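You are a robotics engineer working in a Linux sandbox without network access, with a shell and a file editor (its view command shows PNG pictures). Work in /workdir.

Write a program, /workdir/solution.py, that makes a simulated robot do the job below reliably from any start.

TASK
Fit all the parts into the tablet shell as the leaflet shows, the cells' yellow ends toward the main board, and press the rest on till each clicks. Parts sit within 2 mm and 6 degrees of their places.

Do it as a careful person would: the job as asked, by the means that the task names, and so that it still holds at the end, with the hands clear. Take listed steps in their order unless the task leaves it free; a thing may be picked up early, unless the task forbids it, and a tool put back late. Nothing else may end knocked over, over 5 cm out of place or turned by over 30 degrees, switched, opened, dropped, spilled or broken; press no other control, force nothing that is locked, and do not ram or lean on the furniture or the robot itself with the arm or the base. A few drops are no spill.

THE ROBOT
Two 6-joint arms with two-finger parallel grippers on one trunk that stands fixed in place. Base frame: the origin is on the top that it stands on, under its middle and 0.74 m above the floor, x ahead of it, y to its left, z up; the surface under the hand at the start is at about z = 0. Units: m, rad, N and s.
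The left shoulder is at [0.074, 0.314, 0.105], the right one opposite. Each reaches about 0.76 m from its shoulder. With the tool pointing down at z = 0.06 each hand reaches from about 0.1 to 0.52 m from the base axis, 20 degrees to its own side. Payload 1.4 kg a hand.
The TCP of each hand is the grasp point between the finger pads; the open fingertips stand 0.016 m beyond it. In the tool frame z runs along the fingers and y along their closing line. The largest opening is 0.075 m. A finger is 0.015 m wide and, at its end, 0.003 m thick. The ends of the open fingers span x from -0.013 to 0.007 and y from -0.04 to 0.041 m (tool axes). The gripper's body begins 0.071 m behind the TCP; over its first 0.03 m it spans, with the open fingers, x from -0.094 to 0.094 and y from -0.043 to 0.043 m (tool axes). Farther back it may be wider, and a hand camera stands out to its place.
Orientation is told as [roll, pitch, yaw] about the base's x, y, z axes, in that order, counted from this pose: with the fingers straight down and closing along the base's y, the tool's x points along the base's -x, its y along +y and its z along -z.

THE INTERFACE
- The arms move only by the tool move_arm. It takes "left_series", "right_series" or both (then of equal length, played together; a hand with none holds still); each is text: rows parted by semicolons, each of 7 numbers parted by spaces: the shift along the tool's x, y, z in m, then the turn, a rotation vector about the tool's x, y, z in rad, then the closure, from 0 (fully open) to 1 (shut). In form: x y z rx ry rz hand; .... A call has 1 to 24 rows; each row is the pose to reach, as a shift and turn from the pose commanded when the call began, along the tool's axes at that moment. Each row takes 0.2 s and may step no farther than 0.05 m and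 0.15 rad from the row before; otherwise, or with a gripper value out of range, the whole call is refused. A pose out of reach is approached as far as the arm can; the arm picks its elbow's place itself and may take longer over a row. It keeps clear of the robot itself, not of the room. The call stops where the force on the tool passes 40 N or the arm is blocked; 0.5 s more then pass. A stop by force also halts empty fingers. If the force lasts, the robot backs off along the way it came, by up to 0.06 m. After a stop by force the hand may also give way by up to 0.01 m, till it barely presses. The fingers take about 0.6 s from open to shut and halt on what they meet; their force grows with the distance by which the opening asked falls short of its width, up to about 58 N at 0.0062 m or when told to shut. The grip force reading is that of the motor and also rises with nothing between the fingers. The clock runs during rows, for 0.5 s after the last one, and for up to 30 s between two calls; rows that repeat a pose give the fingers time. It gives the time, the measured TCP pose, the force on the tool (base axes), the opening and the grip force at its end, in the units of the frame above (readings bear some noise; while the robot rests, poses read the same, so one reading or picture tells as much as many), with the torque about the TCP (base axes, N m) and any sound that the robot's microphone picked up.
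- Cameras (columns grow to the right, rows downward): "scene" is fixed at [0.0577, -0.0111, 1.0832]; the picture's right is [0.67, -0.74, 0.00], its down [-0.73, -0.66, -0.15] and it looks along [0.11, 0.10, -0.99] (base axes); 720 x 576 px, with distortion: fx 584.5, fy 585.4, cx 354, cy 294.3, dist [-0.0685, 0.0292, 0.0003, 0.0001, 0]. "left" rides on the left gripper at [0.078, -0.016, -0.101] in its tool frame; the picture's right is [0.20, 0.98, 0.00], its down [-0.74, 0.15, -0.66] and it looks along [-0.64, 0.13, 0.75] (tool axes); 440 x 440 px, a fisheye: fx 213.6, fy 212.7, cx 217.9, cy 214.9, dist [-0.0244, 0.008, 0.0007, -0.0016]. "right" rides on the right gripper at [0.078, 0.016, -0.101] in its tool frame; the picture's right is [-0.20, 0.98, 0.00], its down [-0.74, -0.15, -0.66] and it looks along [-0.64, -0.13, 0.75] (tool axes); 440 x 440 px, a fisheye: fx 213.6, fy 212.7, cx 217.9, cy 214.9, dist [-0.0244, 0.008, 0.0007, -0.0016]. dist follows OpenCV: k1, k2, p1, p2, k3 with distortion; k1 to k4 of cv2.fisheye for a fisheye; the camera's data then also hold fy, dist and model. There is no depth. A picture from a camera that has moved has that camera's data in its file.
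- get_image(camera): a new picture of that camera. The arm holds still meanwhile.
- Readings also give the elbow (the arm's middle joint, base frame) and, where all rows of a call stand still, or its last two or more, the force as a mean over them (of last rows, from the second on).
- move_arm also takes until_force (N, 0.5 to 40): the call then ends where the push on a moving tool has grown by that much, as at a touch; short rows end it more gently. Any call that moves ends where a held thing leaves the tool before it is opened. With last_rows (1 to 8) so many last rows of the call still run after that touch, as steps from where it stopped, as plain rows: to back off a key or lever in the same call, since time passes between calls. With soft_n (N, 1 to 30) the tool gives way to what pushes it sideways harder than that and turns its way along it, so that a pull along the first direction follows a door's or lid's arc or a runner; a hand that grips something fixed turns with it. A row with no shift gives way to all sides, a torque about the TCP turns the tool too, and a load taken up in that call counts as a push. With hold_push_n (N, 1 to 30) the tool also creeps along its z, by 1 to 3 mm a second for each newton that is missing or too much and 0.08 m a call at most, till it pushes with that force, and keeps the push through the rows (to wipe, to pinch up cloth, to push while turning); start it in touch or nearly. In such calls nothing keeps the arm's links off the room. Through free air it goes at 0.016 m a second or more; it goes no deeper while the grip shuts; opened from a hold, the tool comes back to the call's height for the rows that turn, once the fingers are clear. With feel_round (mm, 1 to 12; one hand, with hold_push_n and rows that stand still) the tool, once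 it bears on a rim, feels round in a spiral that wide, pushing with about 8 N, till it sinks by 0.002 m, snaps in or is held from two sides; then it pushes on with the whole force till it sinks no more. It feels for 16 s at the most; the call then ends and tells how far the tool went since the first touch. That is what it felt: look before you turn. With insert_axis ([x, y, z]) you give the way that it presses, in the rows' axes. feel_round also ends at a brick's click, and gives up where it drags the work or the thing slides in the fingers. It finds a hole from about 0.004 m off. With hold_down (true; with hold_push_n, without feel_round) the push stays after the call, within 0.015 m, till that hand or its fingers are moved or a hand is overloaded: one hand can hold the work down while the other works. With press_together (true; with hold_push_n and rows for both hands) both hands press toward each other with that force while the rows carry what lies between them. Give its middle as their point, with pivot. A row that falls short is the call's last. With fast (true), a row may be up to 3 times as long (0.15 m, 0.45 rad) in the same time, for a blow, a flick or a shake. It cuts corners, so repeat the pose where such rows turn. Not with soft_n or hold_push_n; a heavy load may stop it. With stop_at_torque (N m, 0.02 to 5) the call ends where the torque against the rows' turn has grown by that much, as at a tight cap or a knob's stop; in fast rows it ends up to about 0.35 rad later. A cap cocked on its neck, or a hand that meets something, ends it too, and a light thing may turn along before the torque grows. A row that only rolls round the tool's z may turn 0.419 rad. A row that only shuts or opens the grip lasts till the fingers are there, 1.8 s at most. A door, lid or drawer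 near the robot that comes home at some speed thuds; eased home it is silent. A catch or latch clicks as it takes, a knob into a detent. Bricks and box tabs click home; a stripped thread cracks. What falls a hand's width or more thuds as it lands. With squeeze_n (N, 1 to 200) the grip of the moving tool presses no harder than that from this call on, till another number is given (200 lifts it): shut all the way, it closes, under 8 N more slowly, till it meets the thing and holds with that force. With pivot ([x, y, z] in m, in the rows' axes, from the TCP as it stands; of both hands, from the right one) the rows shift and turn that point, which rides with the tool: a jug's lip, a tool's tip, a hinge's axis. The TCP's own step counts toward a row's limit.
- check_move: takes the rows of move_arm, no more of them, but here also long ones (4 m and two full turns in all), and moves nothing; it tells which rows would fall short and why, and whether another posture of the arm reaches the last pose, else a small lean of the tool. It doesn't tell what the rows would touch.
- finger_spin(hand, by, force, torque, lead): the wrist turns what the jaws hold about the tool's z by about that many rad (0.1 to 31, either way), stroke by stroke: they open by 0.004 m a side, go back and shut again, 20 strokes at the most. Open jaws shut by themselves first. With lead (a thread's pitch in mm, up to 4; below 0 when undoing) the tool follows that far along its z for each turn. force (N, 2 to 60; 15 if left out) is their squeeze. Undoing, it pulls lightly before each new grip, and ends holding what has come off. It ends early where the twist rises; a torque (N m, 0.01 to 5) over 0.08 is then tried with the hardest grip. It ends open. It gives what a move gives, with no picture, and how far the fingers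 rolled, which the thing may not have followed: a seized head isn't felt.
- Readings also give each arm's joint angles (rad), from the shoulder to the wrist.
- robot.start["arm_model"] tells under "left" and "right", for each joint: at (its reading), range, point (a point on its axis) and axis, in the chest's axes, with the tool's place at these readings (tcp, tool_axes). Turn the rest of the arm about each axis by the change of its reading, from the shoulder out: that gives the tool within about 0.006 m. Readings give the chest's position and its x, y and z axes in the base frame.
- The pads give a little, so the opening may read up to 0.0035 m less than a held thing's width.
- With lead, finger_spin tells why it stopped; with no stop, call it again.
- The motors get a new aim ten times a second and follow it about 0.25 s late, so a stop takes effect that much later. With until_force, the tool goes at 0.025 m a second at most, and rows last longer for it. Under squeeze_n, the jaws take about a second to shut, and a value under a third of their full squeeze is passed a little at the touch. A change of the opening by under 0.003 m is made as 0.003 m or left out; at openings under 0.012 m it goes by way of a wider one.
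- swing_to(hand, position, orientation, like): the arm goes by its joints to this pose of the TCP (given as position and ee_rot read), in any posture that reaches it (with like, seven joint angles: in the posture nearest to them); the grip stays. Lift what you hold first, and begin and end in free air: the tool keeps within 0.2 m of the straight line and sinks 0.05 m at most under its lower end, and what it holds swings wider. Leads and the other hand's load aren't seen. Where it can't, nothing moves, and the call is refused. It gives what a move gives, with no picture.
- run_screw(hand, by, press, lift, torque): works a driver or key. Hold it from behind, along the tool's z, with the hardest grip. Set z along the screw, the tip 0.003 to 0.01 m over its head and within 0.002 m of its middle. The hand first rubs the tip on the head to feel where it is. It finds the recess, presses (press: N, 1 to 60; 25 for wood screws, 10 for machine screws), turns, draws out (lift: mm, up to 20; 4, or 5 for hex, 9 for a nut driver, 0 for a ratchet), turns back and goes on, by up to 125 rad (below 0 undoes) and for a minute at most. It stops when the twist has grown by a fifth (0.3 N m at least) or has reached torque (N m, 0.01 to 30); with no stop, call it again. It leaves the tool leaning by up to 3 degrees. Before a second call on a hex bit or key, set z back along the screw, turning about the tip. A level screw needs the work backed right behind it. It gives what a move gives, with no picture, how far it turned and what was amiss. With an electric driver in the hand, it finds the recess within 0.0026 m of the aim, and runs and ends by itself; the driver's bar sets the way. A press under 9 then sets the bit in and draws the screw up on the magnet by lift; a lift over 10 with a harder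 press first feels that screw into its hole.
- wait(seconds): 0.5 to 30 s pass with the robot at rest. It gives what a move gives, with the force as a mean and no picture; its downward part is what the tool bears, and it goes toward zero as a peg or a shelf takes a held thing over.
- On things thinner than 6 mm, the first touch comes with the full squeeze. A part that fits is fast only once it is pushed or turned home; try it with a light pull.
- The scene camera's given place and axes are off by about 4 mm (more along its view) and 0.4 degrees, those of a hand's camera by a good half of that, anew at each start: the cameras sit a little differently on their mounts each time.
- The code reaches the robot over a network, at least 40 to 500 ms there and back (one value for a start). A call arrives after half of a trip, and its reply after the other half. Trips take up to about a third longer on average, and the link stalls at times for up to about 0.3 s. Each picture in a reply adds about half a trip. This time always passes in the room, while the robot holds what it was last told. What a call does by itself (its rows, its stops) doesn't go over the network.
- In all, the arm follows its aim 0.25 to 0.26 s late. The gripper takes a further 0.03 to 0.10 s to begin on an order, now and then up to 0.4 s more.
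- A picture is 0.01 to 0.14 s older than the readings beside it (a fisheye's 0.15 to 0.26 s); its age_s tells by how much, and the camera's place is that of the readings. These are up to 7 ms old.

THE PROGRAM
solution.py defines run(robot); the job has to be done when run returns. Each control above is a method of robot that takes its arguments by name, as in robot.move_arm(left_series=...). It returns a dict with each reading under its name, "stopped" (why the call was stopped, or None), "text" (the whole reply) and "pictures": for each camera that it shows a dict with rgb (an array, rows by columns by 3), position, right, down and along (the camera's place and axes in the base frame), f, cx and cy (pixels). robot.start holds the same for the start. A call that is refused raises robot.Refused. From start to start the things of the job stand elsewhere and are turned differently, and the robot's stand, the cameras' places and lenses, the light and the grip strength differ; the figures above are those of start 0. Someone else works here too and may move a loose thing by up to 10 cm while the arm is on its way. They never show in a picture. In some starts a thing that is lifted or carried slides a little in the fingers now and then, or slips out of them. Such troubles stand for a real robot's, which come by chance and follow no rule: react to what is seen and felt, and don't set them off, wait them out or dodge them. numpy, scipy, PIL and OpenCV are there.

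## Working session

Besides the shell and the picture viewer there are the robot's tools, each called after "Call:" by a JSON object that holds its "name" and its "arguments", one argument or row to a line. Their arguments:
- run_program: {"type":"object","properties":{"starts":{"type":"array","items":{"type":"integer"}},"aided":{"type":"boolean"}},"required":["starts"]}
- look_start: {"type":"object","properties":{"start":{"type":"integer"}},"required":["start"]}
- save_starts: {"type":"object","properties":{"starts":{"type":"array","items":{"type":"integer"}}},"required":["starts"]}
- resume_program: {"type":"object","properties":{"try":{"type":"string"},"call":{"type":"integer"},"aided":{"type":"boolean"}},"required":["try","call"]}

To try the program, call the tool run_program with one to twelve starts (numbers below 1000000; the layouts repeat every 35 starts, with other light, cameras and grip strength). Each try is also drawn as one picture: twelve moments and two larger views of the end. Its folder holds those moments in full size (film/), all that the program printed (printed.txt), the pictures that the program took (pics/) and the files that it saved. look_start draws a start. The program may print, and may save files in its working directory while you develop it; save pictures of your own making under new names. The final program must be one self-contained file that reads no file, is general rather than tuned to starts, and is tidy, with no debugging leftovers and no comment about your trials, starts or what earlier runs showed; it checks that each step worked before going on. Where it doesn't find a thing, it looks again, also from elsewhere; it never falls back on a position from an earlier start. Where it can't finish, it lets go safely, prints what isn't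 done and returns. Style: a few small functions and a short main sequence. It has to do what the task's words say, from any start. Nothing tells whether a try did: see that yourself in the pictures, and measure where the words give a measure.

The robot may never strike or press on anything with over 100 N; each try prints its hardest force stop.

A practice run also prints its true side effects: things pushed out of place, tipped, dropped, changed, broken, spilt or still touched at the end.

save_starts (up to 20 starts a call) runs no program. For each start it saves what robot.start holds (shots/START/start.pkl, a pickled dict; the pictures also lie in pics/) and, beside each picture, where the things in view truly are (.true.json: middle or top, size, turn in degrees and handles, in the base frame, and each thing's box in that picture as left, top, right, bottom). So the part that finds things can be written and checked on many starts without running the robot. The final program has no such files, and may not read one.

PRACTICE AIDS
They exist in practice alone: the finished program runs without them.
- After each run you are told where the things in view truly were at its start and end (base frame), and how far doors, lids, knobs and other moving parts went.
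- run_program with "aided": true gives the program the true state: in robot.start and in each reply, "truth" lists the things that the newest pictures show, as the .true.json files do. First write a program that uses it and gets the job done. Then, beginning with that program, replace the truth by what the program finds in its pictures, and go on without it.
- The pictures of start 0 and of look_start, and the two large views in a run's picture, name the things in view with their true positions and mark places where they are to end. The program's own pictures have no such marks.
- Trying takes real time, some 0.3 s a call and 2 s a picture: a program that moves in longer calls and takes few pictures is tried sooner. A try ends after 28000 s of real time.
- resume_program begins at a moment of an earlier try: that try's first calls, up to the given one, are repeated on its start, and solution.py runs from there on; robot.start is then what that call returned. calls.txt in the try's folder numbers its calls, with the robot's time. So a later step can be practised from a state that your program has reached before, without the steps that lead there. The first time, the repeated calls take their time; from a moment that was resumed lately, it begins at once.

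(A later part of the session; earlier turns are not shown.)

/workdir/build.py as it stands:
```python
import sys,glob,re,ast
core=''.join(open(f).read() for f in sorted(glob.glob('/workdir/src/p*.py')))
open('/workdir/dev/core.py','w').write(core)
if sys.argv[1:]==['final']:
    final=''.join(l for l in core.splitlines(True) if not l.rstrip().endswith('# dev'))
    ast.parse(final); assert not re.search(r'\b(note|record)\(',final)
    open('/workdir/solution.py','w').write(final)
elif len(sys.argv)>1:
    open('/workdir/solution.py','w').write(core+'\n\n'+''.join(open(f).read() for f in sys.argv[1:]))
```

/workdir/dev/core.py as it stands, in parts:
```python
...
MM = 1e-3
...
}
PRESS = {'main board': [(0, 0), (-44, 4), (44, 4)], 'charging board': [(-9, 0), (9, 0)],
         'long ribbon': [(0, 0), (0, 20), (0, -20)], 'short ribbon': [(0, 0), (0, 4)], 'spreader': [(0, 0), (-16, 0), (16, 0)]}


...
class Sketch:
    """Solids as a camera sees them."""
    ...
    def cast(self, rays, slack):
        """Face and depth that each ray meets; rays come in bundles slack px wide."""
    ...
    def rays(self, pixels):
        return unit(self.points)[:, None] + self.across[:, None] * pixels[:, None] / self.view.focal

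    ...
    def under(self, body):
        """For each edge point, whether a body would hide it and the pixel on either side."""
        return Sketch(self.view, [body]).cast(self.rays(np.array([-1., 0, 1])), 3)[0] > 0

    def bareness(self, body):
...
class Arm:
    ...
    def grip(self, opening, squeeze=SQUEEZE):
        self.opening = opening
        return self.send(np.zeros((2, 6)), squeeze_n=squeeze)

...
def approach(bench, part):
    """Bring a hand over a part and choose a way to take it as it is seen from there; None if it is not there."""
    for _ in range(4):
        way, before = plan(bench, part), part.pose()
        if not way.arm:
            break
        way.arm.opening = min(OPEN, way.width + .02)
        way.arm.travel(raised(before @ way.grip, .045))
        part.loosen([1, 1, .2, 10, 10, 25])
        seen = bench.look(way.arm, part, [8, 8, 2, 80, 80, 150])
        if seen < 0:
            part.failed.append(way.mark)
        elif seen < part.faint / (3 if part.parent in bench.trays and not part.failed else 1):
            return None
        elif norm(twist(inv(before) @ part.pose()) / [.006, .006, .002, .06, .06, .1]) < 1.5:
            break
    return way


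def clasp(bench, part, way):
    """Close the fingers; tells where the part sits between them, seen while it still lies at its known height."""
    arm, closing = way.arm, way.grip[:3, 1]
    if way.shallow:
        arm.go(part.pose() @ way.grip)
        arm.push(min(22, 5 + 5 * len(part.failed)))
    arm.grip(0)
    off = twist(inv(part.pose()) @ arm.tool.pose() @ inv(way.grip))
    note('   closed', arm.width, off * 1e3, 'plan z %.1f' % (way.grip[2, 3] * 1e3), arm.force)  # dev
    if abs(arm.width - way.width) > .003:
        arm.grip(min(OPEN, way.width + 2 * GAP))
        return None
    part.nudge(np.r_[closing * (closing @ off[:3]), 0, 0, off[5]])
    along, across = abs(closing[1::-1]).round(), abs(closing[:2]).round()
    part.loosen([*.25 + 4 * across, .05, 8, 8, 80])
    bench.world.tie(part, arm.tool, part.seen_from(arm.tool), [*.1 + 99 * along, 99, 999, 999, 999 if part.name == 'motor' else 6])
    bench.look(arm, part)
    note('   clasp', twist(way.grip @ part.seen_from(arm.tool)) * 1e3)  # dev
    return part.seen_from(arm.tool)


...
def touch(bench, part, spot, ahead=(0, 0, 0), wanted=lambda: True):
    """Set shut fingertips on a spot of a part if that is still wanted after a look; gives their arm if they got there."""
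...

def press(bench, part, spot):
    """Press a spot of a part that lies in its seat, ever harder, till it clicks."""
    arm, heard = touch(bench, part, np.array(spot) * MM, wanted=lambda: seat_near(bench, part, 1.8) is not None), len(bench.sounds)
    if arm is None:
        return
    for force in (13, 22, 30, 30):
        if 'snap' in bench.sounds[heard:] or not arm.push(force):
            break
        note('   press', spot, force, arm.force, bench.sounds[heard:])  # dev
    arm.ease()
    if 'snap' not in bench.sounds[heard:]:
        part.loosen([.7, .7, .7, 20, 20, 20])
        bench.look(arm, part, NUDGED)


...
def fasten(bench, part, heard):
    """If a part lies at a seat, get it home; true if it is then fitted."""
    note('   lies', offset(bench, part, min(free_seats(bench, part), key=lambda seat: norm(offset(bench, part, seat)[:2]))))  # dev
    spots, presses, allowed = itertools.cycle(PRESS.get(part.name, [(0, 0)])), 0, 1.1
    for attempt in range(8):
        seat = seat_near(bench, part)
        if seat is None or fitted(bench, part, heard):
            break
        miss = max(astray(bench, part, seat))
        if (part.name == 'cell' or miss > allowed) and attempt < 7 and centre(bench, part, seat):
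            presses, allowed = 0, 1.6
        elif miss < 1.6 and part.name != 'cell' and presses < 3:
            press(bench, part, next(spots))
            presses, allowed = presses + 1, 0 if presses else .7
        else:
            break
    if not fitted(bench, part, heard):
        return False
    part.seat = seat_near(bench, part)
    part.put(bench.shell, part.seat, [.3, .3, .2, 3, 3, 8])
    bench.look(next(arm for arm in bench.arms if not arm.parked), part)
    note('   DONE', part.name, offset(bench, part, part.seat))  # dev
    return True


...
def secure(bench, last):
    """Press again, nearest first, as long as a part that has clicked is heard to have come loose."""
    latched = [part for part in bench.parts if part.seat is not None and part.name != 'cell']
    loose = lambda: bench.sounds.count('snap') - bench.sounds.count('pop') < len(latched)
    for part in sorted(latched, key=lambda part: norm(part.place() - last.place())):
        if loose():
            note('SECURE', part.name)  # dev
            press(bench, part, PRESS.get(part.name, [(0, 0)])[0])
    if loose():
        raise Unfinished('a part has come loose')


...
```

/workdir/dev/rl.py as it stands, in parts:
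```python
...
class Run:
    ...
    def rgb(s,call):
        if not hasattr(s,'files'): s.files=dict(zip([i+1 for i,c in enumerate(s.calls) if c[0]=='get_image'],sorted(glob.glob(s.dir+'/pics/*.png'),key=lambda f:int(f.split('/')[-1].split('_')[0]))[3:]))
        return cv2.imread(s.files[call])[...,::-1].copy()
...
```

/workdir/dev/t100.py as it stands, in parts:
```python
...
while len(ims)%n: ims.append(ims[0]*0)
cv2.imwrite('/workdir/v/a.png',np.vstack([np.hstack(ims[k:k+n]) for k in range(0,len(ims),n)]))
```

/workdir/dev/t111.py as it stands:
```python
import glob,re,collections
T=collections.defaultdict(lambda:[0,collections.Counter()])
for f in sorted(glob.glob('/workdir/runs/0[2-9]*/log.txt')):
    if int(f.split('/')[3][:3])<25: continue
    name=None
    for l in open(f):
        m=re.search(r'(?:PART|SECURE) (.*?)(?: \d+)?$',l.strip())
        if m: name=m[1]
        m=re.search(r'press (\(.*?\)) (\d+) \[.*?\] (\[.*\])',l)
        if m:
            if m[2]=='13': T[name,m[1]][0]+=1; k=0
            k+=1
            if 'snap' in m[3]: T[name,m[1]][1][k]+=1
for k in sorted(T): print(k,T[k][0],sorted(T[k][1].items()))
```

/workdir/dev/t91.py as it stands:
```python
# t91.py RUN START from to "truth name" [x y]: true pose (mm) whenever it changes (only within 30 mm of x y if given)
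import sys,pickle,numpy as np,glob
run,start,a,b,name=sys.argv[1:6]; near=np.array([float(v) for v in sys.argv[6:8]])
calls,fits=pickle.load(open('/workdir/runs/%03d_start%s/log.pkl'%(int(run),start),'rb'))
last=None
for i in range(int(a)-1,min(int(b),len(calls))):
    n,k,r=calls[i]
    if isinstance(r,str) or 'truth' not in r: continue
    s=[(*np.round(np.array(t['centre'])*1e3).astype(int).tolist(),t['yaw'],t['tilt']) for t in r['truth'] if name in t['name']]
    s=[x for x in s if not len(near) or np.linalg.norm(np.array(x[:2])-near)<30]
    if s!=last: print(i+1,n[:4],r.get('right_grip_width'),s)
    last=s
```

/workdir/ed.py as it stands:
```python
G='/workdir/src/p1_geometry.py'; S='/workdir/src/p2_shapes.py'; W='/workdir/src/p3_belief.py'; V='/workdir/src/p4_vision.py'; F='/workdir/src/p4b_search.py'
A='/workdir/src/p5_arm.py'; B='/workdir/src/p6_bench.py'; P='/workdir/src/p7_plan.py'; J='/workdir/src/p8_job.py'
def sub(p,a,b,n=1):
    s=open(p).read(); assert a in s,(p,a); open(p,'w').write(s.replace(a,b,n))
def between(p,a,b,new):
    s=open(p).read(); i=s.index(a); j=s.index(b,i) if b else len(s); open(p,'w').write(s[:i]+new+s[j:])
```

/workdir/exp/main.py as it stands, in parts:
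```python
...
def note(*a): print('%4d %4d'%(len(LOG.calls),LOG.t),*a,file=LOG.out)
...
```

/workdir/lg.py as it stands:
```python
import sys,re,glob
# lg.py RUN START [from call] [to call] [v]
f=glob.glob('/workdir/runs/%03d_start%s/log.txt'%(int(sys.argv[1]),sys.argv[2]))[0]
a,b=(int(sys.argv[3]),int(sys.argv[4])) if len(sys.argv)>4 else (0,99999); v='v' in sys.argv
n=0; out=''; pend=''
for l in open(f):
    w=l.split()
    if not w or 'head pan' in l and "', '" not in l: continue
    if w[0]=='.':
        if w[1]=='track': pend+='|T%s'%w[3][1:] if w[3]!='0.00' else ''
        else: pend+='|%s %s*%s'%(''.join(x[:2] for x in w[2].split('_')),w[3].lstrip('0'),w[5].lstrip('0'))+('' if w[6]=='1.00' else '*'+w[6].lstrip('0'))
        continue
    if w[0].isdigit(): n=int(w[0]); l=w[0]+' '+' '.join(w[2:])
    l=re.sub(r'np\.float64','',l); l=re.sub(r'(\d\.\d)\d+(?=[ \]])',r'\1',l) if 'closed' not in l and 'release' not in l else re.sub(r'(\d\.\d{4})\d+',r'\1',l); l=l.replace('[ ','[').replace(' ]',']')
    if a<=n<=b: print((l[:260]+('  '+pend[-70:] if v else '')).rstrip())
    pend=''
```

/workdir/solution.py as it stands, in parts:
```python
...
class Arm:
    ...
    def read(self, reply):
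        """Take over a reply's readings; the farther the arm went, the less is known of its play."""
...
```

```bash
cd /workdir && python3 lg.py 044 315 860 942 v | cut -c1-160 | head -50; cd dev; cat > t113.py <<'E'
import sys
from rl import *
R=Run(int(sys.argv[1]),int(sys.argv[2])); ims=[]
for call in map(int,sys.argv[3:]):
    im=R.rgb(call)[...,::-1].copy(); im=cv2.resize(im,(440,440)); cv2.putText(im,str(call),(5,20),0,.7,(0,255,255),2); ims.append(im)
while len(ims)%3: ims.append(ims[0]*0)
cv2.imwrite('/workdir/v/a.png',np.vstack([np.hstack(ims[k:k+3]) for k in range(0,len(ims),3)]))
E
rm -f ../v/a.png; python3 t113.py 44 315 791 798 810 826 850 859; python3 t91.py 44 315 780 900 "short ribbon" | cut -c1-160 | head -50
```

```text
861 miss [-8.5 1.5 4.8 -10.6 -34.3 44.7] 0.67  |T.42|shri .71*.95*.93
863 miss [-1. 1.4 1.0 -6.1 -8.4 13.8] 0.65  |T.41|shri .68*.95*.92
865 found shell score 0.7 [299.4 86.9 0.8] -91.29727101684328  |T.36|sh .75*.97|sh .75*.97|sh .75*.97
865 moved shell
865 miss [-0.2 22.9 -0.8 -34.8 6.5 38.3] 0.64  |T.79|shri .66*.97*.80
867 miss [-0.8 -0.1 -0.1 -0.1 -1.9 3.7] 0.76  |T.75|shri .76*1.00*.89
869 miss [-0.0 -0.8 -0.1 1.0 0.7 -3.0] 0.76  |T.74|shri .76*1.00*.93
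871 miss [-0.0 -0.8 -0.4 -1.9 2.4 -1.1] 0.71  |T.75|shri .71*1.00*.93
873 miss [1.0 -0.4 -0.2 -2.5 -2.2 -0.8] 0.71  |T.73|shri .71*1.00*.82
875 miss [0.6 0.1 0. -0.7 1.0 -1.1] 0.66  |T.76|shri .66*1.00*.92
875 drop [0.6 0.2 7.5 -0.7 1.0 -1.1]
878 lies [-0.2 0.0 1.8 34.1 -3.3 0.3]  |T.84|shri .82*1.00
882 laid [-0.4 0.4 1.8 33.3 -2.7 -2.6]  |T.93|shri .71*1.00*.97
884 miss [-1.4 0.1 1.3 -4.5 3.7 1.1] 0.66  |T.93|shri .66*1.00*.00
886 miss [1.0 -0.1 2.0 -1.0 7.9 5.8] 0.59  |T.93|shri .59*1.00*.00
888 miss [0.0 -0.1 -0.2 1.2 -1.6 4.5] 0.71  |T.92|shri .71*1.00*.00
890 press (0, 0) 13 [0.7 1.2 11.9] []
891 press (0, 0) 22 [-0.3 1.2 20.7] ['snap']
895 DONE short ribbon [-0.0 0.3 0.1 0.3 -0.0 -0.0]  |T.96|shri .84*.96*.93
895 PART spreader 0
895 plan 4.6 right lean -0.2 (2, 2, np.False_) False [-3. 54. 23.9]
902 found right tray score 0.7 [320.6 -200.6 -0.0] -107.62130573801154  .76*1.00|ritr .23*.95*.53|ritr .75*1.00|ritr .04*.95*.69|ritr .75*1.00
902 moved right tray
902 plan 4.1 right lean -0.2 (2, 2, np.False_) False [-3. 54. 23.9]  |T.73|sp .92*1.00*.34
909 miss [0.0 -0.9 -0.0 4.8 2.0 6.0] 0.75  |T.65|sp .97*1.00|T.58|sp .75*1.00*.00
911 miss [0.0 0.2 0.0 1.3 3.7 1.7] 0.69  |T.66|sp .69*1.00*.01
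912 closed 0.0175 [0.57 -0.57 -1.72 -5.09 -4.77 3.63] plan z -3.0 [-0.2 -1.3 0.3]
913 clasp [0.1 0.0 1.7 4.0 5.2 -2.0]  |T.69|sp .54*1.00*.05
916 found shell score 0.8 [322.3 90.9 0.1] -89.34161879422464  |T.30|sh .84*.96|sh .84*.96|sh .84*.96
916 moved shell
916 in hand [0.12 0.01 1.95 -2.28 12.62 -6.65] release 0.0066 0.73  |T.89|sp .73*1.00*.08
918 miss [0.0 -1.5 -0.8 2.1 -5.5 1.1] 0.58  |T.88|sp .58*1.00*.08|sp .62*1.00*.09|sp .62*1.00*.10
920 miss [-0.7 0.2 1.3 1.2 -2.5 -0.0] 0.65  |T.89|sp .65*1.00*.10
922 miss [-0.7 0.4 0.9 -0.2 -2.7 -0.3] 0.58  |T.87|sp .58*1.00*.07|sp .58*1.00*.07|sp .58*1.00*.07
924 miss [-0.3 -0.3 -3.6 -3.1 -2.0 4.1] 0.62  |T.84|sp .62*1.00*.09
926 miss [-0.3 -0.0 -1.4 -1.4 -1.6 1.9] 0.62  |T.84|sp .62*1.00*.07
926 drop [-0.3 -0.0 5.1 -1.4 -1.6 1.9]
929 lies [-0.2 -0.3 1.0 1.8 -3.1 0.7]  |T.91|sp .83*1.00*.59
933 laid [-0.0 -0.3 0.9 3.5 -3.5 4.1]  |T.88|sp .97*1.00*.71
935 miss [0.8 -0.5 -0.4 -1.8 1.1 0.9] 0.86  |T.81|sp .86*1.00*.00
937 press (0, 0) 13 [1.2 0.6 9.] ['snap']
940 DONE spreader [-0.0 -0.1 -0.0 0.0 -0.5 2.6]  |T.86|sp .92*1.00*.83
942 END cpu 249.73338972
780 get_ None [(340, 50, 25, -88.0, 0), (206, -253, 6, -179.0, 0)]
782 move 0.0 [(340, 50, 25, -88.0, 4), (206, -253, 6, -179.0, 0)]
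783 move 0.0 [(340, 50, 24, -88.0, 2), (206, -253, 6, -179.0, 0)]
784 move 0.0 [(340, 50, 24, -88.0, 0), (206, -253, 6, -179.0, 0)]
844 move 0.0747 [(340, 50, 24, -88.0, 0), (204, -252, 6, -177.0, 2)]
846 move 0.0747 [(340, 50, 24, -88.0, 0), (203, -248, 43, -177.0, 3)]
847 swin 0.0747 [(340, 50, 24, -88.0, 0), (203, -248, 44, -177.0, 3)]
848 move 0.0747 [(340, 50, 24, -88.0, 0), (361, 137, 58, -85.0, 5)]
851 move 0.0747 [(340, 50, 24, -88.0, 0), (363, 140, 41, -84.0, 5)]
854 move 0.0747 [(340, 50, 24, -88.0, 0), (363, 140, 40, -84.0, 4)]
857 move 0.0747 [(340, 50, 24, -88.0, 0), (361, 141, 36, -84.0, 5)]
859 wait 0.0747 [(340, 50, 24, -88.0, 0), (361, 141, 36, -85.0, 5)]
860 move 0.0747 [(340, 50, 24, -88.0, 0), (362, 141, 37, -84.0, 5)]
862 move 0.0747 [(340, 50, 24, -88.0, 0), (362, 133, 34, -87.0, 4)]
864 move 0.0747 [(340, 50, 24, -88.0, 0), (363, 130, 30, -87.0, 3)]
866 move 0.0747 [(340, 50, 24, -88.0, 0), (340, 131, 30, -89.0, 1)]
868 move 0.0747 [(340, 50, 24, -88.0, 0), (340, 130, 30, -90.0, 1)]
872 move 0.0747 [(340, 50, 24, -88.0, 0), (340, 129, 30, -90.0, 1)]
874 move 0.0747 [(340, 50, 24, -88.0, 0), (341, 129, 31, -90.0, 1)]
876 move 0.0747 [(340, 50, 24, -88.0, 0), (341, 130, 25, -90.0, 0)]
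890 move 0.0747 [(340, 50, 24, -88.0, 0), (341, 130, 25, -90.0, 4)]
891 move 0.0747 [(340, 50, 24, -88.0, 0), (341, 130, 24, -90.0, 3)]
892 move 0.0747 [(340, 50, 24, -88.0, 0), (341, 130, 24, -90.0, 0)]Traceback (most recent call last):
  File "/workdir/dev/t113.py", line 5, in <module>
    im=R.rgb(call)[...,::-1].copy(); im=cv2.resize(im,(440,440)); cv2.putText(im,str(call),(5,20),0,.7,(0,255,255),2); ims.append(im)
       ~~~~~^^^^^^
  File "/workdir/dev/rl.py", line 11, in rgb
    return cv2.imread(s.files[call])[...,::-1].copy()
                      ~~~~~~~^^^^^^
KeyError: 850
```

View /workdir/v/a.png

```text
The path /workdir/v/a.png does not exist. Please provide a valid path.
```

```bash
cd /workdir/dev; python3 t113.py 44 315 791 798 810 826 849 858; python3 t91.py 44 315 600 790 "short ribbon" | cut -c1-160 | head -12
```

```text
600 get_ None [(232, -194, 13, -108.0, 0), (206, -253, 6, -179.0, 0)]
757 move 0.011 [(231, -194, 13, -108.0, 0), (206, -253, 6, -179.0, 0)]
759 move 0.011 [(231, -195, 48, -108.0, 0), (206, -253, 6, -179.0, 0)]
760 move 0.011 [(339, 48, 58, -90.0, 0), (206, -253, 6, -179.0, 0)]
762 move 0.011 [(340, 49, 36, -90.0, 0), (206, -253, 6, -179.0, 0)]
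764 move 0.011 [(339, 49, 30, -90.0, 1), (206, -253, 6, -179.0, 0)]
766 move 0.011 [(339, 52, 30, -90.0, 1), (206, -253, 6, -179.0, 0)]
768 move 0.011 [(339, 51, 30, -90.0, 2), (206, -253, 6, -179.0, 0)]
770 move 0.011 [(340, 51, 30, -91.0, 2), (206, -253, 6, -179.0, 0)]
772 move 0.022 [(340, 50, 25, -88.0, 0), (206, -253, 6, -179.0, 0)]
782 move 0.0 [(340, 50, 25, -88.0, 4), (206, -253, 6, -179.0, 0)]
783 move 0.0 [(340, 50, 24, -88.0, 2), (206, -253, 6, -179.0, 0)]
```

View /workdir/v/a.png

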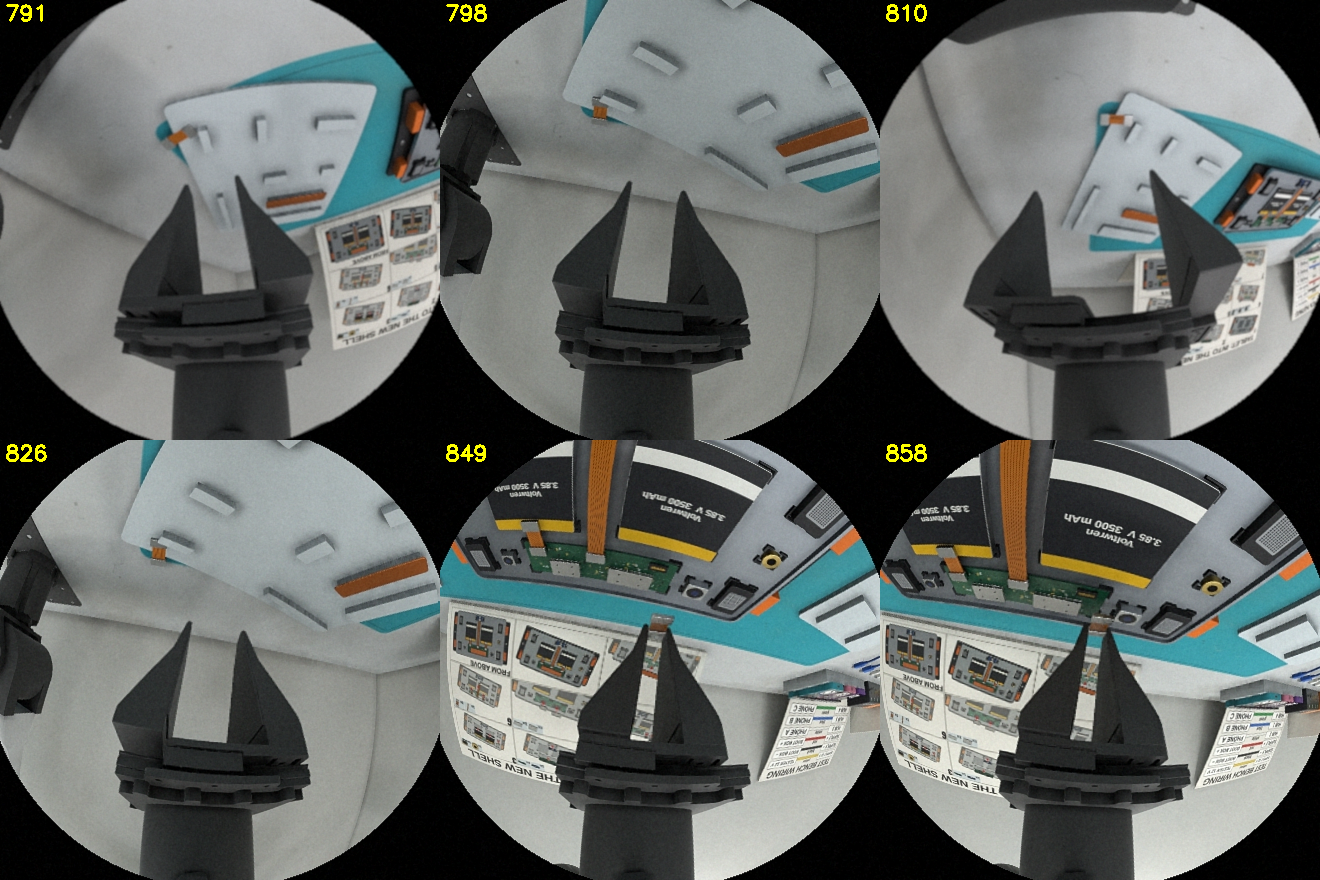

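```bash
cd /workdir && cat > /tmp/e.py <<'E'
from ed import *
sub(V,'''        return Sketch(self.view, [body]).cast(self.rays(np.array([-1., 0, 1])), 3)[0] > 0
''','''        depth = Sketch(self.view, [body]).cast(self.rays(np.array([-1., 0, 1])), 3)[1]
        return depth < norm(self.points, axis=1)[:, None] + 5 * MM
''')
sub(S,'''PRESS = {'main board': [(0, 0), (-44, 4), (44, 4)], 'charging board': [(-9, 0), (9, 0)],
         'long ribbon': [(0, 0), (0, 20), (0, -20)], 'short ribbon': [(0, 0), (0, 4)], 'spreader': [(0, 0), (-16, 0), (16, 0)]}
''','')
sub(J,'''    arm.grip(0)
    if arm.width > .004:
        arm.grip(arm.width + .008)
''','''    if not any(arm.grip(0) and arm.width < .004 for _ in range(5)):
        arm.grip(arm.width + .008)
''')
sub(J,'''def press(bench, part, spot):
    """Press a spot of a part that lies in its seat, ever harder, till it clicks."""
    arm, heard = touch(bench, part, np.array(spot) * MM, wanted''','''def press(bench, part):
    """Press the middle of a part that lies in its seat, ever harder, till it clicks."""
    arm, heard = touch(bench, part, (0, 0), wanted''')
sub(J,"note('   press', spot, force","note('   press', (0, 0), force")
sub(J,"    spots, presses, allowed = itertools.cycle(PRESS.get(part.name, [(0, 0)])), 0, 1.1\n","    presses, allowed = 0, 1.1\n")
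sub(J,"press(bench, part, next(spots))","press(bench, part)")
sub(J,"press(bench, part, PRESS.get(part.name, [(0, 0)])[0])","press(bench, part)")
sub(J,'''else 1):
            return None
''','''else 1):
            part.failed += [way.mark] * bool(part.decoys)
            return None
''')
E
python3 /tmp/e.py 2>&1 || PYTHONPATH=. python3 /tmp/e.py; grep -n PRESS src/*; cat src/p7_plan.py
```

```text
# ---------------------------------------------------------------- choosing a grip

HULL = np.array([(.076, 0, -.14, 1), (-.01, .064, -.09, 1), (-.01, -.064, -.09, 1), (-.056, 0, -.13, 1)])
BULK = np.array([.015, .03, .03, .06, .05, .055])
KNUCKLE = MM * np.array([(-8.5, 3.5, -4), (-12, 3.5, -8), (-17, 4, -13), (-21, 6, -18), (-25, 7, -23), (-30, 8, -28), (-36, 14, -36), (-42, 20, -45)])
GAP, EDGE = .0035, .005
Way = collections.namedtuple('Way', 'cost arm grip width shallow mark target')


def strain(bench, arm, poses):
    """Cost of bringing the tool to each pose and just above it: infinite out of reach, high near obstacles."""
    links, both = arm.links, np.array([poses, raised(poses, .015)])
    angles, miss = links.inverse(both)
    reached = ((norm(miss[..., :3], axis=-1) < MM) & (norm(miss[..., 3:], axis=-1) < .01)).all(0)
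    spare = np.minimum(angles - links.limits[0], links.limits[1] - angles).min((0, -1))
    hull = np.stack([*(poses @ point for point in HULL), links.joint(angles[0], 2), links.joint(angles[0], 4)], -2)[..., :3]
    x, y, z = np.moveaxis(apply(inv(bench.shell.pose()), hull), -1, 0)
    base = np.where(z < .19, .085 - norm(hull[..., :2] - links.base[:2], axis=-1), -1)
    post, wall, table = .08 - norm(hull[..., :2] - (-.04, 0), axis=-1), x - .5, .02 - z
    leaflet, rack = np.minimum(y - .18 - .25 * z, .26 - abs(x - .04)), np.minimum(y - .16 - .6 * z, -.4 - x)
    crowded = np.maximum(0, (np.max([base, post, wall, table, leaflet, rack], 0) + BULK).max(-1))
    reached &= (wall + BULK).max(-1) < .024
    reached &= (links.sense * angles[0, ..., 0] > -np.pi / 2) | (apply(inv(bench.shell.pose()), links.base)[0] < .25)
    for posture in arm.barred:
        reached &= norm((angles[0] - posture) / [.1, .1, .1, .1, .1, .3], axis=-1) > 1
    return np.where(reached, 12 * np.maximum(0, .2 - spare) + 35 * np.maximum(0, 1 - angles[0, ..., 2]) ** 2 + 150 * crowded, np.inf)


def finger_room(poses, widths, gap, things, margin=.0007):
    """How far the tool can sink from each pose, with the fingers anywhere from widths apart to gap wider a side."""
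    rings = [(x, y, 0) for x in (-.0053, -.0018, .0018, .0053) for y in np.linspace(0, gap + .0028, 3)]
    rings += [(x, y, z) for x, thickness, z in KNUCKLE for y in (.001, gap + thickness)]
    points = np.array(rings) + np.multiply.outer(widths, [0, .5, 0])[..., None, :]
    points = np.concatenate([points, points * [1, -1, 1]], -2)
    points = points @ np.swapaxes(poses[..., :3, :3], -1, -2) + poses[..., None, :3, 3]
    return headroom(points, things, margin).min(-1)


def grips(bench, part, pose, gap=GAP, lifting=True):
    """Ways to take a part at a pose: tool poses in its axes, widths, whether the tips must touch down, marks, costs.

    They touch down where they can't get enough of the part's sides between them otherwise,
    but not beside a ledge that they would then grip too. Narrow grips leave the part on the camera's side."""
    ways = itertools.product(enumerate(HANDLES[part.name]), (0, 2), np.arange(-6, 7) / 10, (0, -.15, .15))
    poses, sizes, marks, costs = [], [], [], []
    for (k, (x, y, quarter, *size)), half, lean, roll in ways:
        if lean < -.25 or not roll:
            poses.append(flat(x * MM, y * MM, 0, (quarter + half) * np.pi / 2) @ frame(turn=(roll, lean, 0)) @ DOWN)
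            sizes.append(size)
            marks.append((k, half, lean > .15))
            hidden = poses[-1][:2, 0] @ (x, y) * MM / part.radius * (size[0] < 13)
            costs.append(4 * abs(lean) + 12 * lean ** 2 + 25 * abs(roll) + .06 * np.hypot(x, y) + .01 * size[0] + 1.6 * hidden
                         + 1.5 * part.failed.count(marks[-1]))
    poses, (widths, top, lowest) = np.array(poses), np.transpose(sizes) * MM
    dip = .0053 * abs(poses[:, 2, 0])
    footprint, height = bench.ground(part, pose, 1)
    afloat = min(0, pose[2, 3]) + max(0, (apply(pose, footprint)[:, 2] - height).min() - MM)
    ground, inner, outer = [np.maximum(lowest + dip, afloat - finger_room(pose @ poses, *sweep, bench.known(part), margin))
                            for *sweep, margin in ((widths, gap, .0007), (widths, 0, .002), (widths + 2 * gap, 0, .0007))]
    bite = top + dip - ground
    scant = bite < (.004 if lifting else .002)
    ledge = scant & (np.maximum(ground, inner) > outer + MM) & lifting
    shallow = scant & ~ledge
    tipping = (lowest > 0) & (headroom(apply(pose, poses[:, :3, 3] + (0, 0, .002)), bench.known(part)) > .005)
    poses[:, 2, 3] = np.where(shallow, ground, np.maximum(top - .0045 + dip / 2, ground + .0007))
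    costs = costs + np.maximum(0, .003 - bite) * 700 + 4 * (bite < .0016) + 8 * (bite < .0012) + 3 * tipping + 3 * ledge
    return poses, widths, shallow, marks, costs


def release_height(bench, part, target, poses, widths):
    """How high above a target the part is let go, so that the fingers stay clear."""
    return np.maximum(.0033, .0012 - finger_room(target @ poses, widths, .002, bench.known(part)))


def choose(bench, poses, costs, limit=np.inf):
    """The arm and the number of the cheapest tool pose within a limit of strain that the robot agrees to, if there is one."""
    while True:
        strains = np.array([strain(bench, arm, poses) for arm in bench.arms])
        moves = [1.5 * arm.parked + norm(twist(inv(arm.tool.pose()) @ poses)[:, 3:], axis=1) / 2 for arm in bench.arms]
        total = np.where(strains < limit, strains, np.inf) + costs + moves
        a, k = np.unravel_index(total.argmin(), total.shape)
        if total[a, k] == np.inf:
            return None, None
        if bench.use(bench.arms[a]).admits(poses[k]):
            return bench.arms[a], k


def pressing(bench, point, ahead):
    """The arm and the turn of its tool for pressing on a point with the lower edge of the fingertips, which must not trail if they move ahead."""
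    ways = list(itertools.product(np.arange(16) * np.pi / 8, (-.12, -.25, -.4, -.55, -.7, .12, .25, .4)))
    turns = np.array([flat(yaw=yaw) @ frame(turn=(0, lean, 0)) @ DOWN @ flat(np.sign(lean) * EDGE) for yaw, lean in ways])
    poses, leans = flat(*point) @ turns, np.array(ways)[:, 1]
    room = finger_room(poses, np.zeros(len(poses)), 0, bench.known())
    costs = 5 * abs(leans) + (leans > 0) + 700 * np.maximum(0, room.max() - room - MM) + 20 * (turns[:, :3, 3] @ ahead > 1e-6)
    arm, k = choose(bench, poses, costs)
    return arm, arm and turns[k]


def free_seats(bench, part):
    seats = [flat(*np.array(seat) * MM) for seat in SEATS[part.name]]
    taken = [other.seat for other in bench.parts if other.seat is not None and other is not part]
    return [seat for seat in seats if not any(np.allclose(seat, other) for other in taken)]


def resting_spots(bench, part):
    """Free places on the table in front of the shell, in the shell's axes."""
    shell = bench.shell.pose()
    spots = [flat(x, -.097 - max(part.radius, .03), 0, yaw) for x in np.arange(-2, 3) * .06 for yaw in np.arange(8) * np.pi / 4]
    ring = np.array(list(itertools.product(np.linspace(-1, 1, 9), np.linspace(-1, 1, 9), [0]))) * (part.corners.max(0) + .012)
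    points = np.array([apply(shell @ spot, ring) for spot in spots])
    free = (headroom(points, bench.known(part)) > points[..., 2] - MM).all(1)
    for x, y, _ in [(0, 0, 0)] + [arm.links.base for arm in bench.arms]:
        free &= (norm(points[..., :2] - (x, y), axis=-1) > (.11 if y else .06)).all(1)
    return [spot for spot, ok in zip(spots, free) if ok]


def cheapest(bench, part):
    """The cheapest way to take a part to a seat, or to a spot to regrip it at."""
    poses, widths, shallow, marks, costs = grips(bench, part, part.pose())
    shell, seats, ways = bench.shell.pose(), free_seats(bench, part), [Way(np.inf, *[None] * 6)]
    picks = {arm: costs + strain(bench, arm, part.pose() @ poses) + .5 * arm.parked for arm in bench.arms}

    def offer(targets, extras):
        for arm, pick in picks.items():
            best = np.argsort(pick)[:min(np.isfinite(pick).sum(), 1500 // len(targets))]
            if len(best):
                total = pick[best] + strain(bench, arm, shell @ np.array(targets)[:, None] @ poses[best])
                for target, extra, row in zip(targets, extras, total):
                    row = row + 500 * release_height(bench, part, shell @ target, poses[best], widths[best])
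                    k = best[row.argmin()]
                    ways.append(Way(row.min() + extra, arm, poses[k], widths[k], shallow[k], marks[k], target))

    offer(seats, [0] * len(seats))
    spots = resting_spots(bench, part) if min(way.cost for way in ways) > 5.7 and seats[0][2, 3] < .02 else []
    if spots:
        plain = poses[(np.array(marks)[:, 0] < 2) & (poses[:, 2, 2] < -.99)]
        onward = [strain(bench, arm, shell @ np.array(spots)[:, None] @ plain)
                  + strain(bench, arm, shell @ np.array(seats)[:, None] @ plain).min(0) for arm in bench.arms]
        offer(spots, 3 + np.min(onward, (0, 2)))
    return min(ways, key=lambda way: way.cost)


def plan(bench, part):
    """The cheapest way that the robot agrees to; its cost is infinite if there is none."""
    while True:
        way = cheapest(bench, part)
        if way.arm: note('  plan %.1f' % way.cost, way.arm.side, 'lean %.2f' % way.grip[2, 0], way.mark, way.shallow, way.target[:3, 3] * 1e3)  # dev
        poses = part.pose(), way.arm and bench.shell.pose() @ way.target
        if not way.arm or all(bench.use(way.arm).admits(pose @ way.grip) for pose in poses):
            return way


def awkwardness(bench, part, pose):
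    """Cost of the easiest grip on a part at a pose."""
    poses, *_, costs = grips(bench, part, pose)
    best = np.argsort(costs)[:200]
    return min(30, *[(costs[best] + strain(bench, arm, pose @ poses[best])).min() for arm in bench.arms])


def better_place(bench, part):
    """A free spot behind a part, in its axes, and a push from there that makes it clearly easier to take; None if there is none."""
    pose, pushes = part.pose(), []
    bar = awkwardness(bench, part, pose) - 3
    for way in np.r_[np.eye(3)[:2], -np.eye(3)[:2]]:
        spot = -way * (part.corners.max(0) + .005)
        if abs(headroom(apply(pose, [spot]), bench.known(part), .004)[0]) > .0025:
            continue
        for length in np.arange(1, 20) * .007:
            shift = flat(yaw=heading(pose))[:3, :3] @ way * length
            footprint, height = bench.ground(part, flat(*shift) @ pose, 1)
            rise = height - apply(pose, footprint)[:, 2]
            if rise.max() > .0025 or np.percentile(rise, 40) < -.003 or not bench.allowed(part, part.place() + shift):
                break
            pushes.append((awkwardness(bench, part, flat(*shift) @ pose) + 20 * length, spot, shift))
    cost, *push = min(pushes, key=lambda push: push[0], default=[bar])
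    return push if cost < bar else None
```

```bash
cd /workdir; python3 build.py exp/main.py && python3 -c "import ast;ast.parse(open('solution.py').read())"
```

```text
(no output)
```

Call:
{"name": "run_program", "arguments": {
  "starts": [325,328,329,330,331,332],
  "aided": true
}}

```text
start 325: the program ran to its end; ended at 1183 s after 785 calls; force stops 0; side effects: none; picture: runs/045_start325/film.png
truly, at the start (base frame, m): battery cell middle [0.119, 0.458, 0.002], turned -101.0 degrees; battery cell middle [0.16, 0.031, 0.002], turned -70.0 degrees; main board middle [0.313, -0.304, 0.002], turned 11.0 degrees; short ribbon middle [0.223, -0.17, 0.013], turned -90.0 degrees; short ribbon middle [0.223, -0.214, 0.013], turned -90.0 degrees; speaker box middle [0.339, 0.398, 0.015], turned -91.0 degrees; speaker box middle [0.338, 0.354, 0.015], turned -91.0 degrees; speaker box middle [0.337, 0.31, 0.015], turned -91.0 degrees; speaker box middle [0.336, 0.266, 0.015], turned -91.0 degrees; large camera middle [0.267, 0.334, 0.015], turned -91.0 degrees; small camera middle [0.266, 0.284, 0.015], turned -91.0 degrees; vibration motor middle [0.268, 0.384, 0.014], turned -91.0 degrees; charging board middle [0.223, -0.104, 0.014], turned 90.0 degrees; long ribbon middle [0.358, -0.219, 0.013], turned -90.0 degrees; long shield can middle [0.291, -0.158, 0.013], turned -90.0 degrees; short shield can middle [0.291, -0.098, 0.013], turned -90.0 degrees
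truly, at the end (base frame, m): battery cell middle [0.301, 0.05, 0.02], turned -90.0 degrees; battery cell middle [0.301, 0.13, 0.02], turned -90.0 degrees; main board middle [0.363, 0.09, 0.021], turned -90.0 degrees; short ribbon middle [0.34, 0.13, 0.024], turned -89.0 degrees; short ribbon middle [0.341, 0.05, 0.024], turned -93.0 degrees; speaker box middle [0.363, -0.009, 0.021], turned -90.0 degrees; speaker box middle [0.267, -0.009, 0.021], turned -90.0 degrees; speaker box middle [0.363, 0.189, 0.021], turned -90.0 degrees; speaker box middle [0.267, 0.189, 0.021], turned -90.0 degrees; large camera middle [0.365, 0.16, 0.021], turned -89.0 degrees; small camera middle [0.365, 0.02, 0.02], turned -89.0 degrees; vibration motor middle [0.315, 0.189, 0.02], turned -89.0 degrees; charging board middle [0.248, 0.09, 0.02], turned -90.0 degrees; long ribbon middle [0.302, 0.09, 0.024], turned -90.0 degrees; long shield can middle [0.369, 0.114, 0.023], turned -90.0 degrees; short shield can middle [0.369, 0.068, 0.023], turned -90.0 degrees

start 328: the program ran to its end; ended at 810 s after 708 calls; force stops 0; side effects: none; picture: runs/045_start328/film.png
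truly, at the start (base frame, m): battery cell middle [0.156, 0.091, 0.002], turned 172.0 degrees; battery cell middle [0.169, -0.068, 0.002], turned -164.0 degrees; main board middle [0.415, -0.561, 0.01], turned -77.0 degrees; short ribbon middle [0.216, -0.534, 0.013], turned -72.0 degrees; short ribbon middle [0.229, -0.576, 0.013], turned -72.0 degrees; speaker box middle [0.339, 0.115, 0.015], turned -90.0 degrees; speaker box middle [0.339, 0.071, 0.015], turned -90.0 degrees; speaker box middle [0.338, 0.027, 0.015], turned -90.0 degrees; speaker box middle [0.338, -0.017, 0.015], turned -90.0 degrees; large camera middle [0.269, 0.05, 0.015], turned -90.0 degrees; small camera middle [0.268, 0.0, 0.015], turned -90.0 degrees; vibration motor middle [0.269, 0.1, 0.014], turned -90.0 degrees; charging board middle [0.195, -0.471, 0.014], turned 108.0 degrees; long ribbon middle [0.359, -0.538, 0.014], turned -72.0 degrees; long shield can middle [0.276, -0.5, 0.013], turned -72.0 degrees; short shield can middle [0.258, -0.443, 0.013], turned -72.0 degrees
truly, at the end (base frame, m): battery cell middle [0.301, -0.17, 0.02], turned -90.0 degrees; battery cell middle [0.301, -0.25, 0.02], turned -90.0 degrees; main board middle [0.363, -0.21, 0.021], turned -90.0 degrees; short ribbon middle [0.34, -0.17, 0.024], turned -90.0 degrees; short ribbon middle [0.341, -0.25, 0.024], turned -92.0 degrees; speaker box middle [0.267, -0.111, 0.021], turned -90.0 degrees; speaker box middle [0.363, -0.111, 0.021], turned -90.0 degrees; speaker box middle [0.267, -0.309, 0.021], turned -90.0 degrees; speaker box middle [0.363, -0.309, 0.021], turned -90.0 degrees; large camera middle [0.365, -0.14, 0.021], turned -88.0 degrees; small camera middle [0.365, -0.28, 0.02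], turned -89.0 degrees; vibration motor middle [0.315, -0.111, 0.02], turned -91.0 degrees; charging board middle [0.248, -0.21, 0.02], turned -90.0 degrees; long ribbon middle [0.302, -0.21, 0.024], turned -90.0 degrees; copper heat spreader middle [0.369, -0.207, 0.024], turned -90.0 degrees

start 329: the program ran to its end; ended at 969 s after 655 calls; force stops 0; side effects: none; picture: runs/045_start329/film.png
truly, at the start (base frame, m): battery cell middle [0.264, 0.034, 0.002], turned -11.0 degrees; battery cell middle [0.144, -0.072, 0.005], turned -12.0 degrees; main board middle [0.095, -0.445, 0.002], turned 56.0 degrees; short ribbon middle [0.106, -0.655, 0.013], turned -94.0 degrees; short ribbon middle [0.102, -0.699, 0.013], turned -94.0 degrees; speaker box middle [0.278, -0.046, 0.015], turned -91.0 degrees; speaker box middle [0.277, -0.09, 0.015], turned -91.0 degrees; speaker box middle [0.277, -0.134, 0.015], turned -91.0 degrees; speaker box middle [0.277, -0.178, 0.015], turned -91.0 degrees; large camera middle [0.207, -0.111, 0.015], turned -91.0 degrees; small camera middle [0.207, -0.161, 0.015], turned -91.0 degrees; vibration motor middle [0.208, -0.061, 0.014], turned -91.0 degrees; charging board middle [0.11, -0.59, 0.014], turned 86.0 degrees; long ribbon middle [0.237, -0.713, 0.013], turned -94.0 degrees; long shield can middle [0.174, -0.647, 0.013], turned -94.0 degrees; short shield can middle [0.178, -0.587, 0.013], turned -94.0 degrees
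truly, at the end (base frame, m): battery cell middle [0.251, -0.4, 0.02], turned -90.0 degrees; battery cell middle [0.251, -0.32, 0.02], turned -90.0 degrees; main board middle [0.313, -0.36, 0.021], turned -90.0 degrees; short ribbon middle [0.29, -0.4, 0.024], turned -90.0 degrees; speaker box middle [0.217, -0.261, 0.021], turned -90.0 degrees; speaker box middle [0.313, -0.459, 0.021], turned -90.0 degrees; speaker box middle [0.217, -0.459, 0.021], turned -91.0 degrees; speaker box middle [0.313, -0.261, 0.021], turned -90.0 degrees; large camera middle [0.315, -0.29, 0.021], turned -90.0 degrees; small camera middle [0.315, -0.43, 0.02], turned -90.0 degrees; copper heat spreader middle [0.319, -0.357, 0.024], turned -89.0 degrees; leaflet middle [0.52, -0.446, 0.133], turned -81.0 degrees

start 330: the program ran to its end; ended at 951 s after 726 calls; force stops 0; side effects: none; picture: runs/045_start330/film.png
truly, at the start (base frame, m): battery cell middle [0.213, -0.062, 0.006], turned 113.0 degrees; battery cell middle [0.307, 0.236, 0.006], turned 16.0 degrees; main board middle [0.338, -0.575, 0.016], turned -68.0 degrees; short ribbon middle [0.178, -0.492, 0.013], turned -103.0 degrees; short ribbon middle [0.168, -0.535, 0.013], turned -103.0 degrees; speaker box middle [0.32, 0.111, 0.015], turned -90.0 degrees; speaker box middle [0.32, 0.067, 0.015], turned -90.0 degrees; speaker box middle [0.32, 0.023, 0.015], turned -90.0 degrees; speaker box middle [0.32, -0.021, 0.015], turned -90.0 degrees; large camera middle [0.25, 0.045, 0.015], turned -90.0 degrees; small camera middle [0.25, -0.005, 0.015], turned -90.0 degrees; vibration motor middle [0.25, 0.095, 0.014], turned -90.0 degrees; charging board middle [0.193, -0.428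, 0.014], turned 77.0 degrees; long ribbon middle [0.298, -0.57, 0.013], turned -103.0 degrees; long shield can middle [0.247, -0.495, 0.013], turned -103.0 degrees; short shield can middle [0.261, -0.437, 0.013], turned -103.0 degrees
truly, at the end (base frame, m): battery cell middle [0.301, -0.25, 0.02], turned -90.0 degrees; battery cell middle [0.301, -0.17, 0.02], turned -90.0 degrees; main board middle [0.363, -0.21, 0.021], turned -90.0 degrees; short ribbon middle [0.34, -0.17, 0.024], turned -91.0 degrees; short ribbon middle [0.34, -0.25, 0.024], turned -90.0 degrees; speaker box middle [0.363, -0.309, 0.021], turned -91.0 degrees; speaker box middle [0.267, -0.309, 0.021], turned -89.0 degrees; speaker box middle [0.363, -0.111, 0.021], turned -90.0 degrees; speaker box middle [0.267, -0.111, 0.021], turned -90.0 degrees; large camera middle [0.365, -0.14, 0.021], turned -91.0 degrees; small camera middle [0.365, -0.28, 0.02], turned -92.0 degrees; vibration motor middle [0.315, -0.111, 0.02], turned -90.0 degrees; charging board middle [0.248, -0.21, 0.02], turned -90.0 degrees; long ribbon middle [0.302, -0.21, 0.024], turned -90.0 degrees; copper heat spreader middle [0.369, -0.207, 0.024], turned -90.0 degrees; leaflet middle [0.609, -0.289, 0.133], turned -90.0 degrees

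start 331: the program ran to its end; ended at 974 s after 784 calls; force stops 0; side effects: none; picture: runs/045_start331/film.png
truly, at the start (base frame, m): battery cell middle [0.084, 0.089, 0.005], turned 139.0 degrees; battery cell middle [0.453, 0.169, 0.002], turned 13.0 degrees; main board middle [0.206, -0.317, 0.005], turned -127.0 degrees; short ribbon middle [0.201, -0.511, 0.013], turned -84.0 degrees; short ribbon middle [0.205, -0.555, 0.013], turned -84.0 degrees; speaker box middle [0.214, 0.108, 0.015], turned -82.0 degrees; speaker box middle [0.22, 0.065, 0.015], turned -82.0 degrees; speaker box middle [0.226, 0.021, 0.015], turned -82.0 degrees; speaker box middle [0.232, -0.022, 0.015], turned -82.0 degrees; large camera middle [0.154, 0.033, 0.015], turned -82.0 degrees; small camera middle [0.161, -0.016, 0.015], turned -82.0 degrees; vibration motor middle [0.147, 0.083, 0.014], turned -82.0 degrees; charging board middle [0.194, -0.446, 0.014], turned 96.0 degrees; long ribbon middle [0.34, -0.545, 0.013], turned -84.0 degrees; long shield can middle [0.267, -0.491, 0.013], turned -84.0 degrees; short shield can middle [0.261, -0.432, 0.013], turned -84.0 degrees
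truly, at the end (base frame, m): battery cell middle [0.301, -0.25, 0.02], turned -90.0 degrees; battery cell middle [0.301, -0.17, 0.02], turned -90.0 degrees; main board middle [0.363, -0.21, 0.021], turned -90.0 degrees; short ribbon middle [0.341, -0.17, 0.024], turned -87.0 degrees; short ribbon middle [0.34, -0.25, 0.024], turned -90.0 degrees; speaker box middle [0.267, -0.111, 0.021], turned -90.0 degrees; speaker box middle [0.363, -0.111, 0.021], turned -90.0 degrees; speaker box middle [0.267, -0.309, 0.021], turned -91.0 degrees; speaker box middle [0.363, -0.309, 0.021], turned -90.0 degrees; large camera middle [0.365, -0.14, 0.021], turned -90.0 degrees; small camera middle [0.365, -0.28, 0.02], turned -90.0 degrees; vibration motor middle [0.315, -0.111, 0.02], turned -89.0 degrees; charging board middle [0.248, -0.21, 0.02], turned -90.0 degrees; long ribbon middle [0.302, -0.21, 0.024], turned -90.0 degrees; long shield can middle [0.369, -0.186, 0.023], turned -90.0 degrees; short shield can middle [0.369, -0.232, 0.023], turned -90.0 degrees

start 332: the program ran to its end; ended at 775 s after 637 calls; force stops 0; side effects: none; picture: runs/045_start332/film.png
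truly, at the start (base frame, m): battery cell middle [0.159, -0.017, 0.005], turned -107.0 degrees; battery cell middle [0.372, -0.396, 0.006], turned -106.0 degrees; main board middle [0.076, -0.698, 0.005], turned -177.0 degrees; short ribbon middle [0.147, -0.69, 0.006], turned -62.0 degrees; short ribbon middle [0.141, -0.713, 0.013], turned -88.0 degrees; speaker box middle [0.277, -0.052, 0.015], turned -90.0 degrees; speaker box middle [0.277, -0.096, 0.015], turned -90.0 degrees; speaker box middle [0.278, -0.14, 0.015], turned -90.0 degrees; speaker box middle [0.278, -0.184, 0.015], turned -90.0 degrees; large camera middle [0.207, -0.118, 0.015], turned -90.0 degrees; small camera middle [0.208, -0.168, 0.015], turned -90.0 degrees; vibration motor middle [0.207, -0.068, 0.014], turned -90.0 degrees; charging board middle [0.137, -0.603, 0.014], turned 92.0 degrees; long ribbon middle [0.276, -0.711, 0.013], turned -88.0 degrees; long shield can middle [0.207, -0.653, 0.013], turned -88.0 degrees; short shield can middle [0.204, -0.593, 0.013], turned -88.0 degrees
truly, at the end (base frame, m): battery cell middle [0.251, -0.4, 0.02], turned -90.0 degrees; speaker box middle [0.217, -0.459, 0.021], turned -90.0 degrees; speaker box middle [0.313, -0.261, 0.021], turned -90.0 degrees; speaker box middle [0.313, -0.459, 0.021], turned -90.0 degrees; speaker box middle [0.217, -0.261, 0.021], turned -90.0 degrees; small camera middle [0.315, -0.43, 0.02], turned -90.0 degrees; vibration motor middle [0.265, -0.261, 0.02], turned -91.0 degrees
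```

```bash
cd /workdir; python3 ls.py 045 | cut -c1-400; for s in 325 328 329 330 331 332; do grep -c DONE runs/045_start$s/log.txt; done | xargs; python3 dev/t111.py | head -3
```

```text
325 | 141:ce L3 f L2 cd+ | 383:sp L2 cdppppsppppppppsppP+ | 500:loca L5 cdsspP+ | 645:shri R2 cdppppP+ | 738:sp R6 cdP+ END785
328 | 670:sp R2 cdP+ END708
329 | 607:sp R2 cdP+ END655
330 | 12:mabo R3 R2 cdpP+ | 134:ce L5 L5 cd | 272:smca R1 cdsP+ | 525:shca R2 cdsP+ | 684:sp R2 cdP+ END726
331 | 7:mabo R4 R4 ctdpP+ | 127:ce L6 L5 !chk L5 L5~ | 159:ce L6~ | 182:ce L6 !chk L6 !chk L7~~ | 199:ce L7 c !left LOST f | 226:ce L5 cd | 251:ce R4 !chk R3 cd+ | 748:sp R2 cdP+ END784
332 | 518:shri R1 R1 cdP+ | 597:sp R2 cdP+ END637
17 17 17 17 17 17
('charging board', '(-9, 0)') 84 [(1, 15), (2, 28), (3, 15), (4, 4)]
('charging board', '(0, 0)') 6 [(1, 2), (2, 4)]
('charging board', '(9, 0)') 15 [(2, 2)]
```

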